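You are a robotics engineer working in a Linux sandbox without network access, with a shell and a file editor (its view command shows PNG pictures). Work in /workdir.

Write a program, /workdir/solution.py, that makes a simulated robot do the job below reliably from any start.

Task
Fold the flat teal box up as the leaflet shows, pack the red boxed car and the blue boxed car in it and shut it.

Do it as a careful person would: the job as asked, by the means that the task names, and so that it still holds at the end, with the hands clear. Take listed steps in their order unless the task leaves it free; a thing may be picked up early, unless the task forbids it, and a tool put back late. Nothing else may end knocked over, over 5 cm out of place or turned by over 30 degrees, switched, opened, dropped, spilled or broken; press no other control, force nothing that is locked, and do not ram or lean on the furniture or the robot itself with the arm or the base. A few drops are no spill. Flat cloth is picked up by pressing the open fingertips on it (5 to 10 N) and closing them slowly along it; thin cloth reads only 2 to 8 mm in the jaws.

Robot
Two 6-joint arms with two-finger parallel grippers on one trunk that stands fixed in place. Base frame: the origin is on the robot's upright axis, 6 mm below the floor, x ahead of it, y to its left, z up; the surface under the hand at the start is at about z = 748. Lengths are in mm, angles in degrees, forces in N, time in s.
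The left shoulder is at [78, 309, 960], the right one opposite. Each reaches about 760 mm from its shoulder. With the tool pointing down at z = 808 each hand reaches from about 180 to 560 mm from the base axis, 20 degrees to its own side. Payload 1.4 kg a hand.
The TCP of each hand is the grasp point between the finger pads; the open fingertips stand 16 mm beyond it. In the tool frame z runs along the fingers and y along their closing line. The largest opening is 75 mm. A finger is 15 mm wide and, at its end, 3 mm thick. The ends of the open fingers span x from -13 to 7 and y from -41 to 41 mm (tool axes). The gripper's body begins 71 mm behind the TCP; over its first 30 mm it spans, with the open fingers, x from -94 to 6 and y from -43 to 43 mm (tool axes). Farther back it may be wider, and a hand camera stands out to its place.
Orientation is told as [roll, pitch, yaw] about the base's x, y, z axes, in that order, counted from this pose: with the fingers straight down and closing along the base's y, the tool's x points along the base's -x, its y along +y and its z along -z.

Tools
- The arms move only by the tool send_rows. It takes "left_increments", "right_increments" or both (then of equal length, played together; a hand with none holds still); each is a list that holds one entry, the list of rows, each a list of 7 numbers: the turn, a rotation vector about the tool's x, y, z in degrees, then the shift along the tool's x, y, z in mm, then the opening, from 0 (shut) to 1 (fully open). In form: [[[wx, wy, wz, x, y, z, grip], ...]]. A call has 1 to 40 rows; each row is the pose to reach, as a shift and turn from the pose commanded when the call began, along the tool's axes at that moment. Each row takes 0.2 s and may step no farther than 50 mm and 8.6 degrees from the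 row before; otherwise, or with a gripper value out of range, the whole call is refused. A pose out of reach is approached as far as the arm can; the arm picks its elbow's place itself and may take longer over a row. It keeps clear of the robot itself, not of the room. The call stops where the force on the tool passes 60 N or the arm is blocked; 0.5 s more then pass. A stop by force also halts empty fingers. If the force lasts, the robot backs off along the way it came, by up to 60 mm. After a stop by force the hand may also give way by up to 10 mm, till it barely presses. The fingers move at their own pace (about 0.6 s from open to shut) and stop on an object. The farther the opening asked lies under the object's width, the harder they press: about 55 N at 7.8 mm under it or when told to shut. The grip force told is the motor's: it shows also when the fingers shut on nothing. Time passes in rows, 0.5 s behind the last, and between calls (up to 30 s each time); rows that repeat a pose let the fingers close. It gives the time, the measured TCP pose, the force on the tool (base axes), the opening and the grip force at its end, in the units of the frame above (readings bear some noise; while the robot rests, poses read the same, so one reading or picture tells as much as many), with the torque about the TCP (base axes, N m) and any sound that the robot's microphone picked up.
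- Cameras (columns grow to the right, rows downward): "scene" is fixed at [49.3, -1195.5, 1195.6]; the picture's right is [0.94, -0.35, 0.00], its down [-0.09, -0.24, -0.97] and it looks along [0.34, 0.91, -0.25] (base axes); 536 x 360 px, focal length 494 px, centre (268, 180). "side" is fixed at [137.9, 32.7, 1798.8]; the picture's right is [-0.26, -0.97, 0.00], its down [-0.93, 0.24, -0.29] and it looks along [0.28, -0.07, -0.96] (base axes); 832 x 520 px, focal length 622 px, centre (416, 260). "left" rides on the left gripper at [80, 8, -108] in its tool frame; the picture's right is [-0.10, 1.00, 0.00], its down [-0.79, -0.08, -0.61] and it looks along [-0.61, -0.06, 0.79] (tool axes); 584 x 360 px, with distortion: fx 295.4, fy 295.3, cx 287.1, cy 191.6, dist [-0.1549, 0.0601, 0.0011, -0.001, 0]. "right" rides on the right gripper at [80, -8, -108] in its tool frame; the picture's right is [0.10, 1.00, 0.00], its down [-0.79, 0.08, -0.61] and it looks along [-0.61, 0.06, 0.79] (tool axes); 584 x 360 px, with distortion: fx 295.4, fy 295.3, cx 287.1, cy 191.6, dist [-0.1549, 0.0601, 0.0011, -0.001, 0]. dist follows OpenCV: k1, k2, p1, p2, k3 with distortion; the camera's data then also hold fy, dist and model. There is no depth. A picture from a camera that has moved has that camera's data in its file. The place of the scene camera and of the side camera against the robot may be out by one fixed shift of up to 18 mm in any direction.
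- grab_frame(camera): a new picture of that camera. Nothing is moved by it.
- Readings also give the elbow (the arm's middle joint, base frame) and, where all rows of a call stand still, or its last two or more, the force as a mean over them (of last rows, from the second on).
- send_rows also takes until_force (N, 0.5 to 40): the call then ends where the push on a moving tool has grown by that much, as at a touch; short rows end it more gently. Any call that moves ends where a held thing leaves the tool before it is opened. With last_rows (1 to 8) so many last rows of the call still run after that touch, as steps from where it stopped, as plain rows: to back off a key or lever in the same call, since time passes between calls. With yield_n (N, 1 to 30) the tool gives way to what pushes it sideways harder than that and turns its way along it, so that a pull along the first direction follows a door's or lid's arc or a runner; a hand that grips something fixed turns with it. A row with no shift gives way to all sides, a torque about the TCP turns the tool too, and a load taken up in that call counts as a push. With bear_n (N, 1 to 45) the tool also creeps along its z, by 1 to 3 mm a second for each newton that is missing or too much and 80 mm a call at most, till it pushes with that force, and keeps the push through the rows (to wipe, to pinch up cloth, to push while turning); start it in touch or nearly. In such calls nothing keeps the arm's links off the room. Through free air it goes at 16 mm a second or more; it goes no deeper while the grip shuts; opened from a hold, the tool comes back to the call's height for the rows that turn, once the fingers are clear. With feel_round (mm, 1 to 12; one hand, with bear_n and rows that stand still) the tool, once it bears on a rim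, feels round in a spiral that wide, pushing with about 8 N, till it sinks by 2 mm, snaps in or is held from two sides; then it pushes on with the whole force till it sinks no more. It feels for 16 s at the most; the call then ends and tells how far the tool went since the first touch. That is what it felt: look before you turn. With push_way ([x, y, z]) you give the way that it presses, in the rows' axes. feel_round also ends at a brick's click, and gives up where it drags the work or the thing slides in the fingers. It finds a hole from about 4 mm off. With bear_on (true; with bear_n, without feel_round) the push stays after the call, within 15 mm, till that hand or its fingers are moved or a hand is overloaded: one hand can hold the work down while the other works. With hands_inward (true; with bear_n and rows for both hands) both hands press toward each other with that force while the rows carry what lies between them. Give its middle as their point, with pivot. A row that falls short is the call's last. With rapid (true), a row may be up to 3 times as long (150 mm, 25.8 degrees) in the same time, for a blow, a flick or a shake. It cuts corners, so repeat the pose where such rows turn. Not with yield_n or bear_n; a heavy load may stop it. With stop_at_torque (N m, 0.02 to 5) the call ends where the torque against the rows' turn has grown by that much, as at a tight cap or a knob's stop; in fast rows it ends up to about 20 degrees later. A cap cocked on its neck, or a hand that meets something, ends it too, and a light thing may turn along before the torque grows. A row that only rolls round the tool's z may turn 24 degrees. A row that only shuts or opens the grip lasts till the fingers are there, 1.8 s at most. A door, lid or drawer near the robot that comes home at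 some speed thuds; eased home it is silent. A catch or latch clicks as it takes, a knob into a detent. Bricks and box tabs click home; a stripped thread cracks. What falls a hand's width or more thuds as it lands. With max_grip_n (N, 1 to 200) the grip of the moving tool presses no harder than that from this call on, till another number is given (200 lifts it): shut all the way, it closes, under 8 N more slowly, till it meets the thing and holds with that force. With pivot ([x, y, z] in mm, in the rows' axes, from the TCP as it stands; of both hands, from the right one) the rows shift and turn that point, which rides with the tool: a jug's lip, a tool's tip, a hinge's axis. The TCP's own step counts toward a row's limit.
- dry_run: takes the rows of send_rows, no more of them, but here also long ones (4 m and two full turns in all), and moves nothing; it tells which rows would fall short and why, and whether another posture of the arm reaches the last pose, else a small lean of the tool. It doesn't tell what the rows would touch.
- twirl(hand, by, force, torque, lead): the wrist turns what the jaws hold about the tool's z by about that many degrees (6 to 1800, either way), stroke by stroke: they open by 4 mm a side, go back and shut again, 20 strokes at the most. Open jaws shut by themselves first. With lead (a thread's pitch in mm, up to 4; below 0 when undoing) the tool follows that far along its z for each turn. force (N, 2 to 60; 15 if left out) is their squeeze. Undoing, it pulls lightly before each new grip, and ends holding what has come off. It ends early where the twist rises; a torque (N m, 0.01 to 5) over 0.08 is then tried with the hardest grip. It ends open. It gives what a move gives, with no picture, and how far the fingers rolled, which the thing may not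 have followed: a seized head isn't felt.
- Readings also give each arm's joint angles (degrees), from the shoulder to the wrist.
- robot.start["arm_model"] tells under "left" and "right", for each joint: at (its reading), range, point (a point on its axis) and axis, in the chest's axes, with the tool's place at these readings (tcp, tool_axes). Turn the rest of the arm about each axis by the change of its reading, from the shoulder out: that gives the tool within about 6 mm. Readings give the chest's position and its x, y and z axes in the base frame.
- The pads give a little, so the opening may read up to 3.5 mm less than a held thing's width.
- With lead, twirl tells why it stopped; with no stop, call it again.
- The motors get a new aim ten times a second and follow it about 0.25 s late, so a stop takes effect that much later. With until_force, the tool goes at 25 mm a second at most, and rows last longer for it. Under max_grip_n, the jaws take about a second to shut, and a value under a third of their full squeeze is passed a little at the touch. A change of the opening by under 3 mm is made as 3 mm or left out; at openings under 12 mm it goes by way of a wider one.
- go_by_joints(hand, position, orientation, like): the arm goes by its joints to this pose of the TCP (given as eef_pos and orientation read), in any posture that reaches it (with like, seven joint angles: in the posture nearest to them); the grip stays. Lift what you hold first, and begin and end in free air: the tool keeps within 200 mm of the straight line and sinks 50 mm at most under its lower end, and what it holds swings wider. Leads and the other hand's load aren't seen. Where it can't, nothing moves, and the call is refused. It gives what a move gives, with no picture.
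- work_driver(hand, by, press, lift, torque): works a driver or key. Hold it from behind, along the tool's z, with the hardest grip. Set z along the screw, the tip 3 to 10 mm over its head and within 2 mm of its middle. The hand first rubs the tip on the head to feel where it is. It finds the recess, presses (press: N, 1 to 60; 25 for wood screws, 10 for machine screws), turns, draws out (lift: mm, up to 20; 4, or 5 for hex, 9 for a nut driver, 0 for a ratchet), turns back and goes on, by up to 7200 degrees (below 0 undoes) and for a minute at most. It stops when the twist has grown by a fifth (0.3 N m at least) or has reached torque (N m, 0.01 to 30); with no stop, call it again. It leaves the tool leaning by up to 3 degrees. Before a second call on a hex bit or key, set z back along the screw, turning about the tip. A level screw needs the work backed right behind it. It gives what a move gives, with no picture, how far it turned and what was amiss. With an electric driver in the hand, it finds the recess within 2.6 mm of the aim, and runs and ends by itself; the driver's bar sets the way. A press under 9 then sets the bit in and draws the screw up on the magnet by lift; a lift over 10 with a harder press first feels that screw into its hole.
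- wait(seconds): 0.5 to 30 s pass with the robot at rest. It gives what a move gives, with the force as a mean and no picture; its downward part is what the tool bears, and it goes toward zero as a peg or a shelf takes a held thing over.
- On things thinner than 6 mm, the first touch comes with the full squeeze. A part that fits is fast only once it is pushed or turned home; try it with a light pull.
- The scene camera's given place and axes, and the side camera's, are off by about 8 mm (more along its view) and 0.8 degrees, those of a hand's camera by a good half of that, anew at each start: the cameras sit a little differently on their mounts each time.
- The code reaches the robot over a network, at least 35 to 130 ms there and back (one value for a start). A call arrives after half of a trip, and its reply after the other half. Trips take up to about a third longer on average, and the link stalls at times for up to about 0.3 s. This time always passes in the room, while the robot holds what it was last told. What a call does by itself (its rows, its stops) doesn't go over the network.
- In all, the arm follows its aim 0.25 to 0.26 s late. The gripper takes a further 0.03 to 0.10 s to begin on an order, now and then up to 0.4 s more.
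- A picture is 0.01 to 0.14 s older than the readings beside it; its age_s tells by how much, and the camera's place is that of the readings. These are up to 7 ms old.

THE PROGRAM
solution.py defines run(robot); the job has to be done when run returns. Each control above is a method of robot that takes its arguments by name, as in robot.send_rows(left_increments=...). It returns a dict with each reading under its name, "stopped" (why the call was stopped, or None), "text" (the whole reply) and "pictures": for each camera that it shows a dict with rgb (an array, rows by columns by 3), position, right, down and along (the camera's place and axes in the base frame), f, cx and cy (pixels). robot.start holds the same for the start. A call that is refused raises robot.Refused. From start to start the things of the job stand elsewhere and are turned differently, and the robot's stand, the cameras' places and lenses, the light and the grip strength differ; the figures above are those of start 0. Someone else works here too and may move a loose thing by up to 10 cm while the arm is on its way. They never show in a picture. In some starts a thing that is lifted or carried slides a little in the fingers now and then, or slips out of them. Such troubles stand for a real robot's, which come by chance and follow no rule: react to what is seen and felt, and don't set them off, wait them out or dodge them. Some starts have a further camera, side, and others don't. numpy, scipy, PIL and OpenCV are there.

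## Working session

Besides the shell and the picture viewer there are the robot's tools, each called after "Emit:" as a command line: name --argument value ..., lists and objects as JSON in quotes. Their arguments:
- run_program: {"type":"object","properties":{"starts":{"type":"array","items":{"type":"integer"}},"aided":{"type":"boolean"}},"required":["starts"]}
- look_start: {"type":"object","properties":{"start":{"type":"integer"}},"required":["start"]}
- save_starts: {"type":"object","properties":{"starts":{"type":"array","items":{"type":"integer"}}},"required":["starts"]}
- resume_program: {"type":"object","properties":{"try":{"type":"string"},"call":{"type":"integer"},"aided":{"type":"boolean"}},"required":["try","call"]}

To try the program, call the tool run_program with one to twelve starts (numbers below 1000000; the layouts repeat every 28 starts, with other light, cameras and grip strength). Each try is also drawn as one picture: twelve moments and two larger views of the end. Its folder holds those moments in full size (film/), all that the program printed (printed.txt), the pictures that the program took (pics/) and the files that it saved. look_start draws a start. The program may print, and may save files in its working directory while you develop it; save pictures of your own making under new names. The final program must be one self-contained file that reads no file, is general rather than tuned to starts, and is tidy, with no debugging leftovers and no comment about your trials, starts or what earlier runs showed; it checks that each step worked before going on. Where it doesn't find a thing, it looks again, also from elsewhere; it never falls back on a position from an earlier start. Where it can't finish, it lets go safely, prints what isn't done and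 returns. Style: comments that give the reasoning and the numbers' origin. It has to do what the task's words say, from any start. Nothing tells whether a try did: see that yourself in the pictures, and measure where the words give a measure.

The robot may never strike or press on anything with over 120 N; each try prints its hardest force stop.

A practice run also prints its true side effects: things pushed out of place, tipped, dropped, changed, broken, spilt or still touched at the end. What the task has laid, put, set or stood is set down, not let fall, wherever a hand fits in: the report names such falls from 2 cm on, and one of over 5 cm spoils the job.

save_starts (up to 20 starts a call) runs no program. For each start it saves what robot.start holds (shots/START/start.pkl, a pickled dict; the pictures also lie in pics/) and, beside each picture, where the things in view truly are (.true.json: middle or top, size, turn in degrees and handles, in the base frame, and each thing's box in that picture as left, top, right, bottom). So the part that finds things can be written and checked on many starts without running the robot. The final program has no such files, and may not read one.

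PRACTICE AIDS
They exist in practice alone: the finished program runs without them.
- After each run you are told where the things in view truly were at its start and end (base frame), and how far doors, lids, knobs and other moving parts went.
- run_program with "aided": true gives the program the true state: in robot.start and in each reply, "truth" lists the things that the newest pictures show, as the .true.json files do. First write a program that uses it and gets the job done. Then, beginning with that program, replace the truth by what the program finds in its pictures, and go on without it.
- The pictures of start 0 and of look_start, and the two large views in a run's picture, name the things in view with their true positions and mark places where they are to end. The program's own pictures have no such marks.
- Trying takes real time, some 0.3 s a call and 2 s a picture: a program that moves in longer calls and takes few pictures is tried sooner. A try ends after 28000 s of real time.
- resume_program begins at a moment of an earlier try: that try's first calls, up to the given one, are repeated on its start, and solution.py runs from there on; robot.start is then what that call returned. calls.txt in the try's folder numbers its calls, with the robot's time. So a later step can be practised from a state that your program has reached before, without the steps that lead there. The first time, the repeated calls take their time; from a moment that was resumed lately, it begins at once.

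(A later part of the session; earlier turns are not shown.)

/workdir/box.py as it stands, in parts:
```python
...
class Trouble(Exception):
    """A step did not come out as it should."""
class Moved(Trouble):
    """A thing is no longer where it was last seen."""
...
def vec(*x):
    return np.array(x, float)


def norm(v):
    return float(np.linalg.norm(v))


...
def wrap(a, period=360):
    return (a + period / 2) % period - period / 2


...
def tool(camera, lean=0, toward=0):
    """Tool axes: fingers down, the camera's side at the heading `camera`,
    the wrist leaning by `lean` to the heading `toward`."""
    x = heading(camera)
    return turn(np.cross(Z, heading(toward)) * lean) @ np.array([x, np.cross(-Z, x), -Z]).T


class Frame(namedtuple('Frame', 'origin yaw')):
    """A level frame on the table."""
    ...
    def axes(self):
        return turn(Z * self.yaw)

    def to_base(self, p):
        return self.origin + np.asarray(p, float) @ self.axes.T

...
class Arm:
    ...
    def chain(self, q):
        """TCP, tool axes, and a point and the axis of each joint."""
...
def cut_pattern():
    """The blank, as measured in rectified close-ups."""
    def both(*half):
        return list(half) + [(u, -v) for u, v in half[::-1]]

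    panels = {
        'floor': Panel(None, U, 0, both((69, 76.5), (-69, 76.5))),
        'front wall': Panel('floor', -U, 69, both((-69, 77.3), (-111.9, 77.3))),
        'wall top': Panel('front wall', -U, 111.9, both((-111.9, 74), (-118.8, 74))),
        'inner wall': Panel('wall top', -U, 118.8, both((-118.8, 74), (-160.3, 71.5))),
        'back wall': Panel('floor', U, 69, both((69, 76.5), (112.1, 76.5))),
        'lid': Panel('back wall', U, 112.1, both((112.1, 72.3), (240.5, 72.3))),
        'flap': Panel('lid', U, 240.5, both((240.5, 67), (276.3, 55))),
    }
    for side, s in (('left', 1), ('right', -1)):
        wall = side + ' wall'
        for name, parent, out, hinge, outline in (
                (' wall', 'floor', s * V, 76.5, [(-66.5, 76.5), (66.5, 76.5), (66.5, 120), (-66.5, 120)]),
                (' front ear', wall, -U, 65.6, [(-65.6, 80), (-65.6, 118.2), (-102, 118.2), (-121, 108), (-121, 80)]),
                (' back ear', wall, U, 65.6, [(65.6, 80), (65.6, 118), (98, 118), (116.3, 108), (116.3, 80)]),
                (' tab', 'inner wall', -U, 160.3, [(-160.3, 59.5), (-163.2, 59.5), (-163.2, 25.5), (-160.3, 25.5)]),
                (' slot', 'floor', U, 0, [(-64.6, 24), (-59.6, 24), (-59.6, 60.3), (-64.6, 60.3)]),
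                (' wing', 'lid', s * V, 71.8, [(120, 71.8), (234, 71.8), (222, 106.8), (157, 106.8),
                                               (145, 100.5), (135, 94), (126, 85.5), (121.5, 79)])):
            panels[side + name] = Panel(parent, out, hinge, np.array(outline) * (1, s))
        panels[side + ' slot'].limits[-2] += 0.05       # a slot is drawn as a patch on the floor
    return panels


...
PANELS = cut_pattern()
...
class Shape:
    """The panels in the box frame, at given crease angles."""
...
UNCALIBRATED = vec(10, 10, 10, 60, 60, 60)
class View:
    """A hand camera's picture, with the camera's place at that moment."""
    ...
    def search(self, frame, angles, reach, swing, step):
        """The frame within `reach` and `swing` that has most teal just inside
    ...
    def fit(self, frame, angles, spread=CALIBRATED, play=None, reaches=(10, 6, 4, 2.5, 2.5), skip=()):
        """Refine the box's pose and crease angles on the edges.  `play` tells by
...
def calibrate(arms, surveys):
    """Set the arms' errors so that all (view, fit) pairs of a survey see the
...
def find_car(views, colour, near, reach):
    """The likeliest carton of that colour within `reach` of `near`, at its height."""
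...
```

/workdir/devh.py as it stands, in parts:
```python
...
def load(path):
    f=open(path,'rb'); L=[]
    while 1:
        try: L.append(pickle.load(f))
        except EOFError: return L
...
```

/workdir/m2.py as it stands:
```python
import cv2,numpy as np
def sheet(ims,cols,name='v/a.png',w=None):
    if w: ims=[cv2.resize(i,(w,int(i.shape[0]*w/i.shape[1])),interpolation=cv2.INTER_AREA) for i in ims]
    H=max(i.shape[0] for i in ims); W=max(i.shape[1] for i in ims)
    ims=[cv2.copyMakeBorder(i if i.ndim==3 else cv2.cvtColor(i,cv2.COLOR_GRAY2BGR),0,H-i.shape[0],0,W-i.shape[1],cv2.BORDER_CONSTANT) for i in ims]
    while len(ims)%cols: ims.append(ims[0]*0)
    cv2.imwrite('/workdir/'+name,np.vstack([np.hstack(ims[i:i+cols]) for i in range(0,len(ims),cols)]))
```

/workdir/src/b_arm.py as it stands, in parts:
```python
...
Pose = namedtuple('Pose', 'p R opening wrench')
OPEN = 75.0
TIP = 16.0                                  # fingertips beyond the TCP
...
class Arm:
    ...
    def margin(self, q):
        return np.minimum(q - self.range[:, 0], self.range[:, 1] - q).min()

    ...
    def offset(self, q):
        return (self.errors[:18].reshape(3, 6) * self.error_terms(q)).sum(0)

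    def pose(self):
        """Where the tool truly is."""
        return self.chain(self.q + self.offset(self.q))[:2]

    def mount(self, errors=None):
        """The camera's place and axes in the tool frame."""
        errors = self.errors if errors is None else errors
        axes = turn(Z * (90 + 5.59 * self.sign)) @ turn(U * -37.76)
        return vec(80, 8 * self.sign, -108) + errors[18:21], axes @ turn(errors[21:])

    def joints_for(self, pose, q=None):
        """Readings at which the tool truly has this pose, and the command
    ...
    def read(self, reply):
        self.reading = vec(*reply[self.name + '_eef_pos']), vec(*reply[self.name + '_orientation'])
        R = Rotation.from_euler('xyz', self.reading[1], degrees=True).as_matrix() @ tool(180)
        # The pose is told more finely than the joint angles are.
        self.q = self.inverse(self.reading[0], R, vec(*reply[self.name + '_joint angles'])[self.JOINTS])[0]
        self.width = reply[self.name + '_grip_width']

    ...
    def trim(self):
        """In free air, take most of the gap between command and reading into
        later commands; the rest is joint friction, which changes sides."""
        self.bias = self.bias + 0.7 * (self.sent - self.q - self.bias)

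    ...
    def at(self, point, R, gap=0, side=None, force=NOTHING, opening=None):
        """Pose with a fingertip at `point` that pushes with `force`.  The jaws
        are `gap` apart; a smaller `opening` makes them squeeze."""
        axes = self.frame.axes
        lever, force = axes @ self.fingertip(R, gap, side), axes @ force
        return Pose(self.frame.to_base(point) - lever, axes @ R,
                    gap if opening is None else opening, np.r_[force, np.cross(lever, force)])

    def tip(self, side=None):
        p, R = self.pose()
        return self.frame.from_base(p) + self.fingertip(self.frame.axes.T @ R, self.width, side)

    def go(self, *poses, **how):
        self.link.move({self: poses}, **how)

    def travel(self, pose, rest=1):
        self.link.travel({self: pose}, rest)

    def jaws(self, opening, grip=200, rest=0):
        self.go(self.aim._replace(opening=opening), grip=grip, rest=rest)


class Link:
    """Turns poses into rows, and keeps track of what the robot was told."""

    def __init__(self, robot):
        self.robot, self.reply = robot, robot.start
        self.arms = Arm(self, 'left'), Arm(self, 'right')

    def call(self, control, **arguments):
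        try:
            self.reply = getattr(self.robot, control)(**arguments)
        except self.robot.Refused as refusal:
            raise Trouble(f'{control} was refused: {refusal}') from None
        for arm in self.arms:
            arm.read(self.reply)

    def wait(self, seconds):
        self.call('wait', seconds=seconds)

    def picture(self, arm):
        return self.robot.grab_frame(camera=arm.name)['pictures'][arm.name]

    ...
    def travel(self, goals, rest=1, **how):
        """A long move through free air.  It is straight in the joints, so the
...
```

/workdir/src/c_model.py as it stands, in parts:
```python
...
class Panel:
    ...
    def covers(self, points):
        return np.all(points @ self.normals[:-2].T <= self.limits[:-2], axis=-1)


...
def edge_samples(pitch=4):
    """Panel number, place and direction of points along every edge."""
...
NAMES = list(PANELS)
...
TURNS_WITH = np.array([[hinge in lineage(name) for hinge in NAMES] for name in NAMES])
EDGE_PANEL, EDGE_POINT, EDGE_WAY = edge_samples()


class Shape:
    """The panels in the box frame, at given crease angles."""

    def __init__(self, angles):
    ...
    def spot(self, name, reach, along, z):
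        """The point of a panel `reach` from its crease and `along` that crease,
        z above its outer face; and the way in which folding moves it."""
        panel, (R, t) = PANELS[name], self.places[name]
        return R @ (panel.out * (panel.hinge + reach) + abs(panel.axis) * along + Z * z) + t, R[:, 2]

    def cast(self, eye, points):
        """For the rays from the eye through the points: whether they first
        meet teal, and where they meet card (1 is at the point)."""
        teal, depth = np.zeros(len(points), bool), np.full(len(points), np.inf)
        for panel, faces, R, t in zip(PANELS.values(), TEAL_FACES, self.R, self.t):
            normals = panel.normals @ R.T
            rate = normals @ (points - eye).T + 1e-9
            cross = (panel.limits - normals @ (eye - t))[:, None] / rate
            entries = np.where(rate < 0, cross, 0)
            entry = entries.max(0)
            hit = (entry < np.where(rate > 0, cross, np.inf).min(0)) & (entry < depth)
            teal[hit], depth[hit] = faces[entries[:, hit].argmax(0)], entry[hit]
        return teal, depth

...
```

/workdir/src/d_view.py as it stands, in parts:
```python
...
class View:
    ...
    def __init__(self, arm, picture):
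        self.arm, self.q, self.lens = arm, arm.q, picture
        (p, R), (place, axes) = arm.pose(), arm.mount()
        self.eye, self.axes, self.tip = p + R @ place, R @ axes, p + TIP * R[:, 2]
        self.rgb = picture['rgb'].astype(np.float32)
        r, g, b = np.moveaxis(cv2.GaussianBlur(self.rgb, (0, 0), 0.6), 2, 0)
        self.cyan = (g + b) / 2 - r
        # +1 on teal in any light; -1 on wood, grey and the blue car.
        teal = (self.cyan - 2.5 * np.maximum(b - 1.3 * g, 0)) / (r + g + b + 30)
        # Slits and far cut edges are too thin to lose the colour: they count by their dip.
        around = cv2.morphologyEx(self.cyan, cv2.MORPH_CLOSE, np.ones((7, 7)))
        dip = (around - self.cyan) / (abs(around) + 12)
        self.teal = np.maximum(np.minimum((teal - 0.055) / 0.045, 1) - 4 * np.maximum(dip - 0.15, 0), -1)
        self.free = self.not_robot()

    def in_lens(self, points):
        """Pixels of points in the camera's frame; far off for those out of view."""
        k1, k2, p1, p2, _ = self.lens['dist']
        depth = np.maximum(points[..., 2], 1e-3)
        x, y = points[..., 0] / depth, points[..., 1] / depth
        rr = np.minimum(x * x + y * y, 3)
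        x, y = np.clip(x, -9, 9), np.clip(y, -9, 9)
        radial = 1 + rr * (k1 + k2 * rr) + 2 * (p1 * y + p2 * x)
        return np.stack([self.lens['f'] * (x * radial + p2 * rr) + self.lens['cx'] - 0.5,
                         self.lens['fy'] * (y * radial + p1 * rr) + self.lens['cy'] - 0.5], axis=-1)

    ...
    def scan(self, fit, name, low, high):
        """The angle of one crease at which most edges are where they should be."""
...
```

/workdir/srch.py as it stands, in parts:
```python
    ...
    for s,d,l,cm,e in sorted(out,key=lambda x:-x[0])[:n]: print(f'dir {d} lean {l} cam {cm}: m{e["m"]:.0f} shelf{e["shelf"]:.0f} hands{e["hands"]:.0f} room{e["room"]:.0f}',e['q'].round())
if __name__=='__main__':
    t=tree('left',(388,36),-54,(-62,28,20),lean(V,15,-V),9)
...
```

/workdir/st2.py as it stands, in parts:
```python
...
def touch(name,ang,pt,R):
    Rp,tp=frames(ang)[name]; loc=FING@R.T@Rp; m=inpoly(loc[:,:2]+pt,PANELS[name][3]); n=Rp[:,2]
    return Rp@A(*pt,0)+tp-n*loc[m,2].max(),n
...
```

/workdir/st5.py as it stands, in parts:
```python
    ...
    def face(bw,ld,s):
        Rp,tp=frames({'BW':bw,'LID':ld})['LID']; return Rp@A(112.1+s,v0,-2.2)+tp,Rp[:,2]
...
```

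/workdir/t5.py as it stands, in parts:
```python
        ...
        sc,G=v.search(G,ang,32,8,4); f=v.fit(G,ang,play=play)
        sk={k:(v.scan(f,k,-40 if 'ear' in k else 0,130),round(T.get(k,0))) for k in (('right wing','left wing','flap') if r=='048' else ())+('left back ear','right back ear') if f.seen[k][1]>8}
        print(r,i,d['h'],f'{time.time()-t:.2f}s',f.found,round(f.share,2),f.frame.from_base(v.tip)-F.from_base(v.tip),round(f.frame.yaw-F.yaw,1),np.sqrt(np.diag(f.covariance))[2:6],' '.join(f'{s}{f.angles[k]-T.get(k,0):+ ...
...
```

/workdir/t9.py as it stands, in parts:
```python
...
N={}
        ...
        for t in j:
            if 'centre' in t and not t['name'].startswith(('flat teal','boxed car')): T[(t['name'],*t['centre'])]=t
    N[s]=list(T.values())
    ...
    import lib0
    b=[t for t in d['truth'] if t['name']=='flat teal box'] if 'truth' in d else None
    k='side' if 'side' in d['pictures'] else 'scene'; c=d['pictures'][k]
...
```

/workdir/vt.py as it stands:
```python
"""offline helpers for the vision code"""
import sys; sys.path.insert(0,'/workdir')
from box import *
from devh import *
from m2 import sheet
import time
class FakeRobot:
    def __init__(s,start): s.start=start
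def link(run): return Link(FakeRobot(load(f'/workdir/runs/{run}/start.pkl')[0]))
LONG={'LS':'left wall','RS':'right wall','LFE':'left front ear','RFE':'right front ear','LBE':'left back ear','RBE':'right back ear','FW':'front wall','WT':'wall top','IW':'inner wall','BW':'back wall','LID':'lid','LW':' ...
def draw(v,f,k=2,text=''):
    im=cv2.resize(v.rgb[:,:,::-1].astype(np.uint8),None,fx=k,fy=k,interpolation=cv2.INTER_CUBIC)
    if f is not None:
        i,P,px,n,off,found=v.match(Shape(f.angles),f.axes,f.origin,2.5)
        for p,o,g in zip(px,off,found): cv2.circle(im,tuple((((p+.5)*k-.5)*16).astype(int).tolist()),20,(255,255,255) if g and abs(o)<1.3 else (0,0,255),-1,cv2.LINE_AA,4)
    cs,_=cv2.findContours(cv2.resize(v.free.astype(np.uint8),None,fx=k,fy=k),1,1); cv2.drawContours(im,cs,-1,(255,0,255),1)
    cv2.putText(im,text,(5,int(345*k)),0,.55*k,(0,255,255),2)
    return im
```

```bash
cd /workdir && cat > lay.py <<'E'
import json,glob,numpy as np,cv2
from box import *
def things(s):
    th={}
    for f in glob.glob(f'/workdir/shots/{s}/pics/*.true.json'):
        for t in json.load(open(f))['things']: th[(t['name'],tuple(t.get('centre',t.get('top'))))]=t
    T=list(th.values()); b=[t for t in T if t['name']=='flat teal box'][0]
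    return Frame(vec(*b['centre']),wrap(b['yaw']+90)),sorted([t for t in T if t['name']=='boxed car'],key=lambda t:-t['centre'][1]),[t for t in T if not t['name'].startswith(('flat teal box','boxed car')) or 'leaflet' in t['name']]
def px(p): p=np.asarray(p,float); return np.stack([600-p[...,1],780-p[...,0]],-1).astype(np.int32)
def rect(t):
    c=vec(*t.get('centre',t.get('top'))); s=t.get('size',[10,10,10]); return Frame(c,t.get('yaw',0)).to_base([(a*s[0]/2,b*s[1]/2,0) for a,b in((1,1),(1,-1),(-1,-1),(-1,1))])
def blank(im,f,ang,col):
    sh=Shape(ang)
    for p,R,t in zip(PANELS.values(),sh.R,sh.t): cv2.polylines(im,[px(f.to_base(p.corners@R.T+t))],True,col,1)
def canvas():
    im=np.full((680,1200,3),255,np.uint8)
    for x in range(100,800,100): cv2.line(im,(0,780-x),(1200,780-x),(220,)*3); cv2.putText(im,str(x),(0,780-x),0,.4,0)
    for y in range(-500,600,100): cv2.line(im,(600-y,0),(600-y,680),(220,)*3); cv2.putText(im,str(y),(600-y,12),0,.4,0)
    return im
if __name__=='__main__':
    im=canvas()
    for s in range(28):
        f,c,o=things(s)
        for t in o:
            h=t.get('size',[0,0,0])[2]; cv2.polylines(im,[px(rect(t))],True,(0,140,255) if h>45 else (90,)*3,1)
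            p=vec(*t.get('centre',t.get('top')))
            if abs(p[1])<330 and p[0]<600: cv2.putText(im,str(s),px(p).tolist(),0,.4,(0,0,0)); print(s,t['name'],p,t.get('size'),t.get('yaw'))
        cv2.polylines(im,[px(rect(c[0]))],True,(170,170,255),1); cv2.polylines(im,[px(rect(c[1]))],True,(255,190,170),1)
    w={'left wall':85,'right wall':70,'left front ear':-35,'left back ear':-35,'right front ear':78}
    blank(im,Frame(vec(335,0,0),0),{},(0,160,0)); blank(im,Frame(vec(388,36,0),-54),w,(160,160,0)); blank(im,Frame(vec(305,70,0),-68),{**w,'front wall':90,'wall top':90,'inner wall':90,'left front ear':90},(160,0,160))
    cv2.imwrite('v/a.png',im)
E
python lay.py
```

```text
0 battery cover [213. 286. 759.] [38.0, 60.0, 23.0] -86.0
8 crank pulley [ 364. -321.  747.] [31.0, 31.0, 15.0] -95.0
10 crank pulley [ 360. -327.  741.] [31.0, 31.0, 15.0] -91.0
11 crank pulley [ 406. -325.  753.] [29.0, 29.0, 14.0] -85.0
11 intake manifold [ 516. -315.  757.] [34.0, 72.0, 22.0] -85.0
14 crank pulley [ 302. -320.  749.] [32.0, 32.0, 15.0] -96.0
15 crank pulley [ 377. -255.  750.] [29.0, 29.0, 14.0] -85.0
15 finned valve cover [ 488. -326.  751.] [26.0, 96.0, 16.0] -85.0
15 intake manifold [ 486. -246.  753.] [33.0, 70.0, 20.0] -85.0
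16 battery cover [273. 322. 747.] [39.0, 62.0, 23.0] -94.0
18 crank pulley [ 302. -292.  740.] [29.0, 29.0, 13.0] -97.0
18 intake manifold [ 411. -305.  745.] [33.0, 71.0, 22.0] -97.0
21 crank pulley [ 343. -329.  746.] [28.0, 28.0, 13.0] -89.0
21 intake manifold [ 453. -328.  750.] [33.0, 70.0, 21.0] -89.0
```

View /workdir/v/a.png

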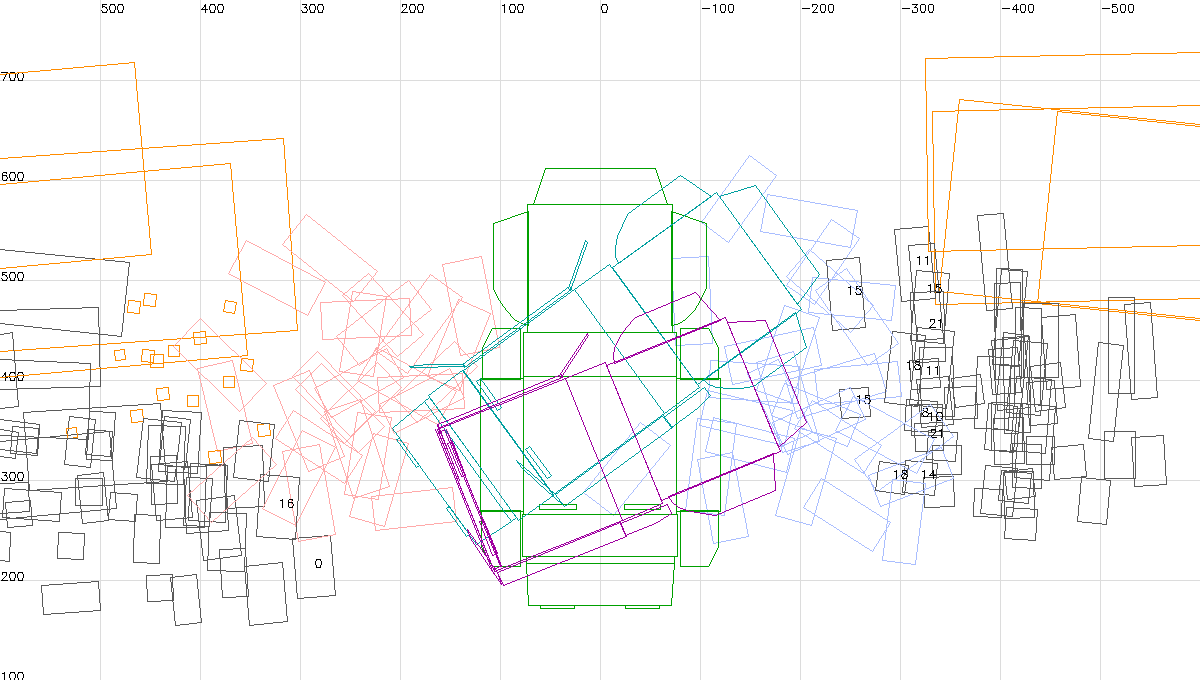

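```bash
cd /workdir && cat > t11.py <<'E'
from vt import *
for r in (3,11,12,13,14,27):
    run=f'053_start{r}'; l=link(run); L=load(f'runs/{run}/looks.pkl'); S=[]
    for d in L:
        if d['k']>3: continue
        a=l.arms[d['h']=='right']; a.q=d['q']; a.width=d['w']; v=View(a,d['c'])
        fr=max((v.search(Frame(vec(390,0,740),y),{},200,30,12) for y in range(-120,181,60)),key=lambda b:b[0])[1]
        f=v.fit(fr,{},UNCALIBRATED,reaches=(24,16,12,8,5,2.5,2.5)); print(f'{f.share:.2f}/{f.found}',end=' ')
        if f.share>.8: S.append((v,f))
        a.q=[x for x in L if x['h']==d['h']][0]['q']
    fr,m=calibrate(l.arms,[S]); print('\n',r,fr.origin-d['box'][:3],round(fr.yaw-d['box'][3],1),np.round(m,1))
a=l.arms[0]; print(a.chain(a.q)[0],a.q)
E
python t11.py; cat runs/053_start14/printed.txt | head; cat runs/053_start14/calls.txt | head -8
```

```text
0.94/339 1.00/326 0.93/286 0.98/255 1.00/216 0.96/371 0.97/308 1.00/270 
 3 [-7.8  1.2 -1.1] -0.0 [0.8 0.9 0.5 0.7 2.  1.7 1.1 1.1]
0.98/342 0.98/348 1.00/294 0.95/295 1.00/246 0.98/344 0.95/314 0.99/343 
 11 [-0.7 -0.5 -1.7] -0.1 [1.1 1.2 0.9 0.7 1.3 1.3 1.3 0.7]
1.00/241 1.00/317 0.97/346 1.00/252 1.00/303 0.94/332 0.96/302 0.96/226 
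 12 [-3.9 -2.1  1.6] -0.4 [1.4 1.  1.3 1.  1.  1.  0.6 0.6]
0.95/255 0.92/323 0.98/323 1.00/219 1.00/221 1.00/298 0.97/350 1.00/227 
 13 [-10.7  -4.    0.2] -0.2 [1.1 1.  1.1 1.  1.5 1.2 1.1 0.9]
0.97/268 0.97/298 0.99/388 0.95/312 1.00/286 0.99/327 0.96/265 0.94/299 
 14 [-8.3  0.3  1. ] -0.2 [1.8 0.8 1.5 1.1 1.4 0.9 1.3 1.1]
0.95/268 1.00/317 0.97/388 1.00/247 1.00/282 0.95/351 0.96/327 0.96/238 
 27 [ 6.5 -6.9 -2.4] -1.9 [1.6 1.  1.6 1.1 2.1 1.1 1.5 0.9]
[313.2 270.  959.8] [  6.8  -7.5 115.4  57.9  86.7 -13.2]
1 2.6 s send_rows
2 3.6 s send_rows
3 3.6 s grab_frame
4 5.4 s send_rows
5 5.5 s grab_frame
6 7.9 s send_rows
7 7.9 s grab_frame
8 11.7 s send_rows
```

```bash
cd /workdir && python - <<'E'
import re
p='src/c_model.py'; s=open(p).read()
s=s.replace('''EDGE_PANEL, EDGE_POINT, EDGE_WAY = edge_samples()
''','''EDGE_PANEL, EDGE_POINT, EDGE_WAY = edge_samples()
# Points on the backs of the shut fingers, from their tips, in the tool's axes.
SHUT_FINGERS = np.array([(x, s * np.interp(z, (0, 16, 36, 56), (2.2, 5, 11, 19)), -z)
                         for z in range(0, 60, 2) for s in (-1, 1)
                         for x in np.linspace(-np.interp(z, (0, 51, 68), (5, 55, 94)), 5.5, 8)])
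''')
s=s.replace('''    def cast(self, eye, points):''','''    def touch(self, name, reach, along, R):
        """Like spot, for the tips of shut fingers that just touch the outer face."""
        panel, (point, normal) = PANELS[name], self.spot(name, reach, along, 0)
        fingers = SHUT_FINGERS @ R.T @ self.places[name][0]
        over = panel.covers(fingers + panel.out * (panel.hinge + reach) + abs(panel.axis) * along)
        return point - normal * fingers[over, 2].max(), normal

    def cast(self, eye, points):''')
open(p,'w').write(s)
p='src/b_arm.py'; s=open(p).read()
s=s.replace('''take most of the gap between command and reading into
        later commands; the rest is joint friction, which changes sides."""
        self.bias = self.bias + 0.7 *''','''take part of the gap between command and reading into
        later commands; the rest is joint friction, which changes sides."""
        self.bias = self.bias + 0.4 *''')
s=s.replace('''        self.go(self.aim._replace(opening=opening), grip=grip, rest=rest)
''','''        self.go(self.aim._replace(opening=opening), grip=grip, rest=rest)

    def settle(self, point, R, force, limit, gap=0, side=None):
        """While the tip lags behind the point, push harder toward it, up to
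        `limit` N.  Returns the force that it took."""
        for _ in range(3):
            lag = point - self.tip(side)
            if norm(lag) < 2:
                break
            force = force + lag * min(0.25, 2.5 / norm(lag))
            force *= min(1, limit / norm(force))
            self.go(self.at(point, R, gap, side, force), rest=1)
        return force

    def can_reach(self, pose):
        try:
            return self.margin(self.joints_for(pose)[1]) > 5
        except Trouble:
            return False
''')
open(p,'w').write(s)
E
cat > src/g_bench.py <<'E'
# ------------------------------------------------- keeping track of the work

# Views of the left hand, mirrored for the right: x and y looked at, the
# camera's heading, lean and its heading, distance.  The first is for parking.
SURVEY = ((430, 225, 160, 15, 160, 380), (430, 50, 135, 15, 135, 390),
          (430, 30, 85, 12, 110, 360), (420, 0, 185, 18, 125, 340))
CAR_VIEWS = ((470, 200, 175, 12, 170, 310), (320, 190, 100, 5, 60, 330), (340, 290, 150, -8, 150, 340))


def expect(condition, complaint):
    if not condition:
        raise Trouble(complaint)


class Bench:
    """What is known of the box and the cars, and the looks that keep it true."""

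    def __init__(self, robot):
        self.link = Link(robot)
        self.arms = self.left, self.right = self.link.arms
        self.frame = Frame(vec(390, 0, 740), 0.0)       # the first search starts here
        self.angles = dict.fromkeys(NAMES, 0.0)
        self.unsure = {}                                # creases worked since last seen: their range
        self.place = None                               # where the box should be: x, y, yaw
        self.cars = {}

    def on_table(self, x, y, yaw=0):
        return Frame(vec(x, y, self.frame.origin[2]), yaw)

    def viewpoint(self, arm, x, y, camera, lean, toward, distance):
        R = tool(arm.sign * camera, lean, arm.sign * toward)
        # This line of sight runs through the part of the picture that the hand leaves free.
        eye = self.on_table(x, arm.sign * y).origin - R @ vec(-.38, 0, .925) * distance
        return Pose(eye - R @ vec(80, 0, -108), R, OPEN, np.zeros(6))

    def view_from(self, arm, viewpoint):
        arm.travel(self.viewpoint(arm, *viewpoint))
        arm.trim()
        return View(arm, self.link.picture(arm))

    def park(self, *arms):
        self.link.travel({arm: self.viewpoint(arm, *SURVEY[0]) for arm in arms}, rest=0, grip=200)

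    def survey(self):
        """Find the flat blank and the cars, and calibrate the arms on the blank."""
        self.park(*self.arms)
        views, sights = [], []
        for arm in self.arms:
            views += [self.view_from(arm, viewpoint) for viewpoint in SURVEY]
            self.park(arm)
        for view in views:
            frames = [view.search(self.on_table(390, 0, yaw), {}, 200, 30, 12) for yaw in range(-120, 181, 60)]
            fit = view.fit(max(frames, key=lambda f: f[0])[1], {}, UNCALIBRATED,
                           reaches=(24, 16, 12, 8, 5, 2.5, 2.5))
            DEV.look(self, view, fit, 'survey')  #dev
            if fit.share > 0.8 and fit.found > 100:
                sights.append((view, fit))
        expect(all(sum(view.arm is arm for view, _ in sights) >= 3 for arm in self.arms), 'the blank is not in sight')
        self.frame, misfits = calibrate(self.arms, [sights])
        DEV.say('misfits', np.round(misfits, 1))  #dev
        expect(max(misfits) < 4, 'the blank moved while it was looked at')
        for view in views:
            view.locate()
        self.cars = {colour: find_car(views, colour, self.on_table(400, 180 * arm.sign).origin, 280)
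                     for colour, arm in zip(('red', 'blue'), self.arms)}
        DEV.anchor(self)  #dev

    # The box

    def fit_box(self, view, frame):
        angles = dict(self.angles)
        play = {name: 3 if abs(angle) > 5 or name in self.unsure else 0.7 for name, angle in angles.items()}
        fit = view.fit(frame, angles, play=play, skip=self.unsure)
        for name in filter(self.unsure.get, NAMES):
            angles[name] = fit.angles[name] = view.scan(fit, name, *self.unsure[name])
        if self.unsure:
            fit = view.fit(self.on_table(*fit.frame.origin[:2], fit.frame.yaw), angles, play=play,
                           reaches=(5, 3.5, 2.5, 2.5))
        return fit

    def look(self, arm):
        """Bring the box's place and its creases up to date from this hand's camera."""
        def merit(fit):
            return fit.found * fit.share

        view = View(arm, self.link.picture(arm))
        fit = max((self.fit_box(view, frame) for frame in
                   (self.frame, view.search(self.frame, self.angles, 32, 8, 4)[1])), key=merit)
        if fit.share < 0.7:
            wide = view.search(self.frame, self.angles, 126, 42, 7)[1]
            fit = max(fit, self.fit_box(view, view.search(wide, self.angles, 20, 8, 4)[1]), key=merit)
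        DEV.look(self, view, fit, 'look')  #dev
        expect(fit.share > 0.55 and fit.found > 30, 'the box does not look as it should')
        arm.frame, self.frame = fit.frame, self.on_table(*fit.frame.origin[:2], fit.frame.yaw)
        for name, doubt in zip(NAMES, np.sqrt(np.diag(fit.covariance))[6:]):
            if doubt < 2.6 and (self.unsure.pop(name, None) or self.angles[name]):
                self.angles[name] = fit.angles[name]

    def worked(self, name, peak):
        """Card that was bent to `peak` springs back to a good half of it."""
        self.angles[name] = max(self.angles[name], 0.58 * (peak - 14))
        self.unsure[name] = (-40 if 'ear' in name else 0, min(peak, 120))

    def is_at(self, place, slack=1):
        return (norm(self.frame.origin[:2] - place[:2]) < 12 * slack
                and abs(wrap(self.frame.yaw - place[2])) < 4 * slack)

    def hover(self, arm, point, R, gap=OPEN):
        """Go to a point above the work, look, and set the jaws."""
        arm.frame = self.frame
        self.link.travel({arm: arm.at(point, R, OPEN)}, rest=2, grip=200)
        arm.trim()
        self.look(arm)
        if self.place and not self.is_at(self.place, 3):
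            raise Moved('the box has left its place')
        arm.go(arm.at(point, R, OPEN), arm.at(point, R, gap))

    # The cars

    def arm_for(self, colour):
        return self.left if self.cars[colour].place[1] > (-30 if colour == 'red' else 30) else self.right

    def seek_car(self, colour):
        """Look for a car from more and more places, on its own side first."""
        for arm in sorted(self.arms, key=lambda arm: arm is not self.arm_for(colour)):
            views = []
            for viewpoint in CAR_VIEWS + SURVEY[1:3]:
                views.append(self.view_from(arm, viewpoint))
                self.cars[colour] = find_car(views, colour, self.on_table(400, 180 * arm.sign).origin, 280)
                DEV.car(self, views, colour)  #dev
                if self.cars[colour].score > 0.48:
                    break
            self.park(arm)
            if self.cars[colour].score > 0.4:
                return
        raise Trouble(f'the {colour} car is not in sight')


E
python - <<'E'
p='/workdir/src/d_view.py'; s=open(p).read()
s=s.replace('''        (p, R), (place, axes) = arm.pose(), arm.mount()
        self.eye, self.axes, self.tip = p + R @ place, R @ axes, p + TIP * R[:, 2]
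''','''        self.locate()
''')
s=s.replace('''    def in_lens(self, points):''','''    def locate(self):
        """Work out the camera's place with the arm's present calibration."""
        (p, R, _, _), (place, axes) = self.arm.chain(self.q + self.arm.offset(self.q)), self.arm.mount()
        self.eye, self.axes, self.tip = p + R @ place, R @ axes, p + TIP * R[:, 2]

    def in_lens(self, points):''')
open(p,'w').write(s)
E
cat t9.py t10.py | head -60; grep -n SHORT lib0.py
```

```text
from vt import *
import json,glob,pickle
N={}
for s in range(28):
    T={}
    for f in glob.glob(f'shots/{s}/pics/*.true.json'):
        j=json.load(open(f)); j=j if isinstance(j,list) else j.get('things',j)
        for t in j:
            if 'centre' in t and not t['name'].startswith(('flat teal','boxed car')): T[(t['name'],*t['centre'])]=t
    N[s]=list(T.values())
print([ (t['name'],t['centre'],t.get('size'),t.get('yaw')) for t in N[11]][:12])
ims=[]
for s in range(28):
    d=pickle.load(open(f'shots/{s}/start.pkl','rb'))
    import lib0
    b=[t for t in d['truth'] if t['name']=='flat teal box'] if 'truth' in d else None
    k='side' if 'side' in d['pictures'] else 'scene'; c=d['pictures'][k]
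    if c['along'][2]<-.6:
        im=lib0.rectify(c,(0,0,740),(0,-1,0),(-1,0,0),(-520,520),(-760,-100),k=.45,grid=0); cv2.putText(im,str(s),(5,20),0,.7,(0,0,255),2)
        for x in range(200,701,100):
            for y in range(-400,401,100): cv2.circle(im,(int((520-y)*.45),int((760-x)*.45)),2,(255,0,255),-1)
        ims.append(im)
print(len(ims)); sheet(ims[:16],4)
from vt import *
np.set_printoptions(precision=2)
for s in (27,14,11,12):
    l=link(f'053_start{s}'); L=load(f'runs/053_start{s}/log.pkl')
    for a in l.arms:
        D=[d[a.name] for d in L if len(d[a.name]['path'])]
        e=np.array([d['path'][-1]-d['q'] for d in D]); mv=np.array([d['path'][-1]-d['frm'] for d in D]); g=np.array([a.own_weight(d['q'])-a.mid_load for d in D])
        C=[];Rs=[]
        for j in range(6):
            X=np.c_[np.ones(len(D)),np.clip(mv[:,j]/1,-1,1),g[:,j]]; c=np.linalg.solve(X.T@X+np.diag([0,0,.01]),X.T@e[:,j]); C.append(c); Rs.append(e[:,j]-X@c)
        C=np.array(C); Rs=np.array(Rs).T
        tip=lambda E:np.sqrt(np.mean([(a.jacobian(d['q'])[:3]@np.radians(x))**2 for d,x in zip(D,E)],0))
        print(s,a.name[0],'bias',C[:,0],'fric',C[:,1],'g',C[1:5,2],'res',Rs.std(0),tip(e-e.mean(0)),tip(Rs))
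print(np.c_[mv,e])
88:SHORT={'left side':'LS','right side':'RS','left front ear':'LFE','right front ear':'RFE','left back ear':'LBE','right back ear':'RBE','front wall':'FW','wall top':'WT','inner wall':'IW','back wall':'BW','lid':'LID','left lid wing':'LW','right lid wing':'RW','lid flap':'FL'}
94:        elif n[14:] in SHORT and abs(t['now'])>0.4: o[SHORT[n[14:]]]=t['now']
```

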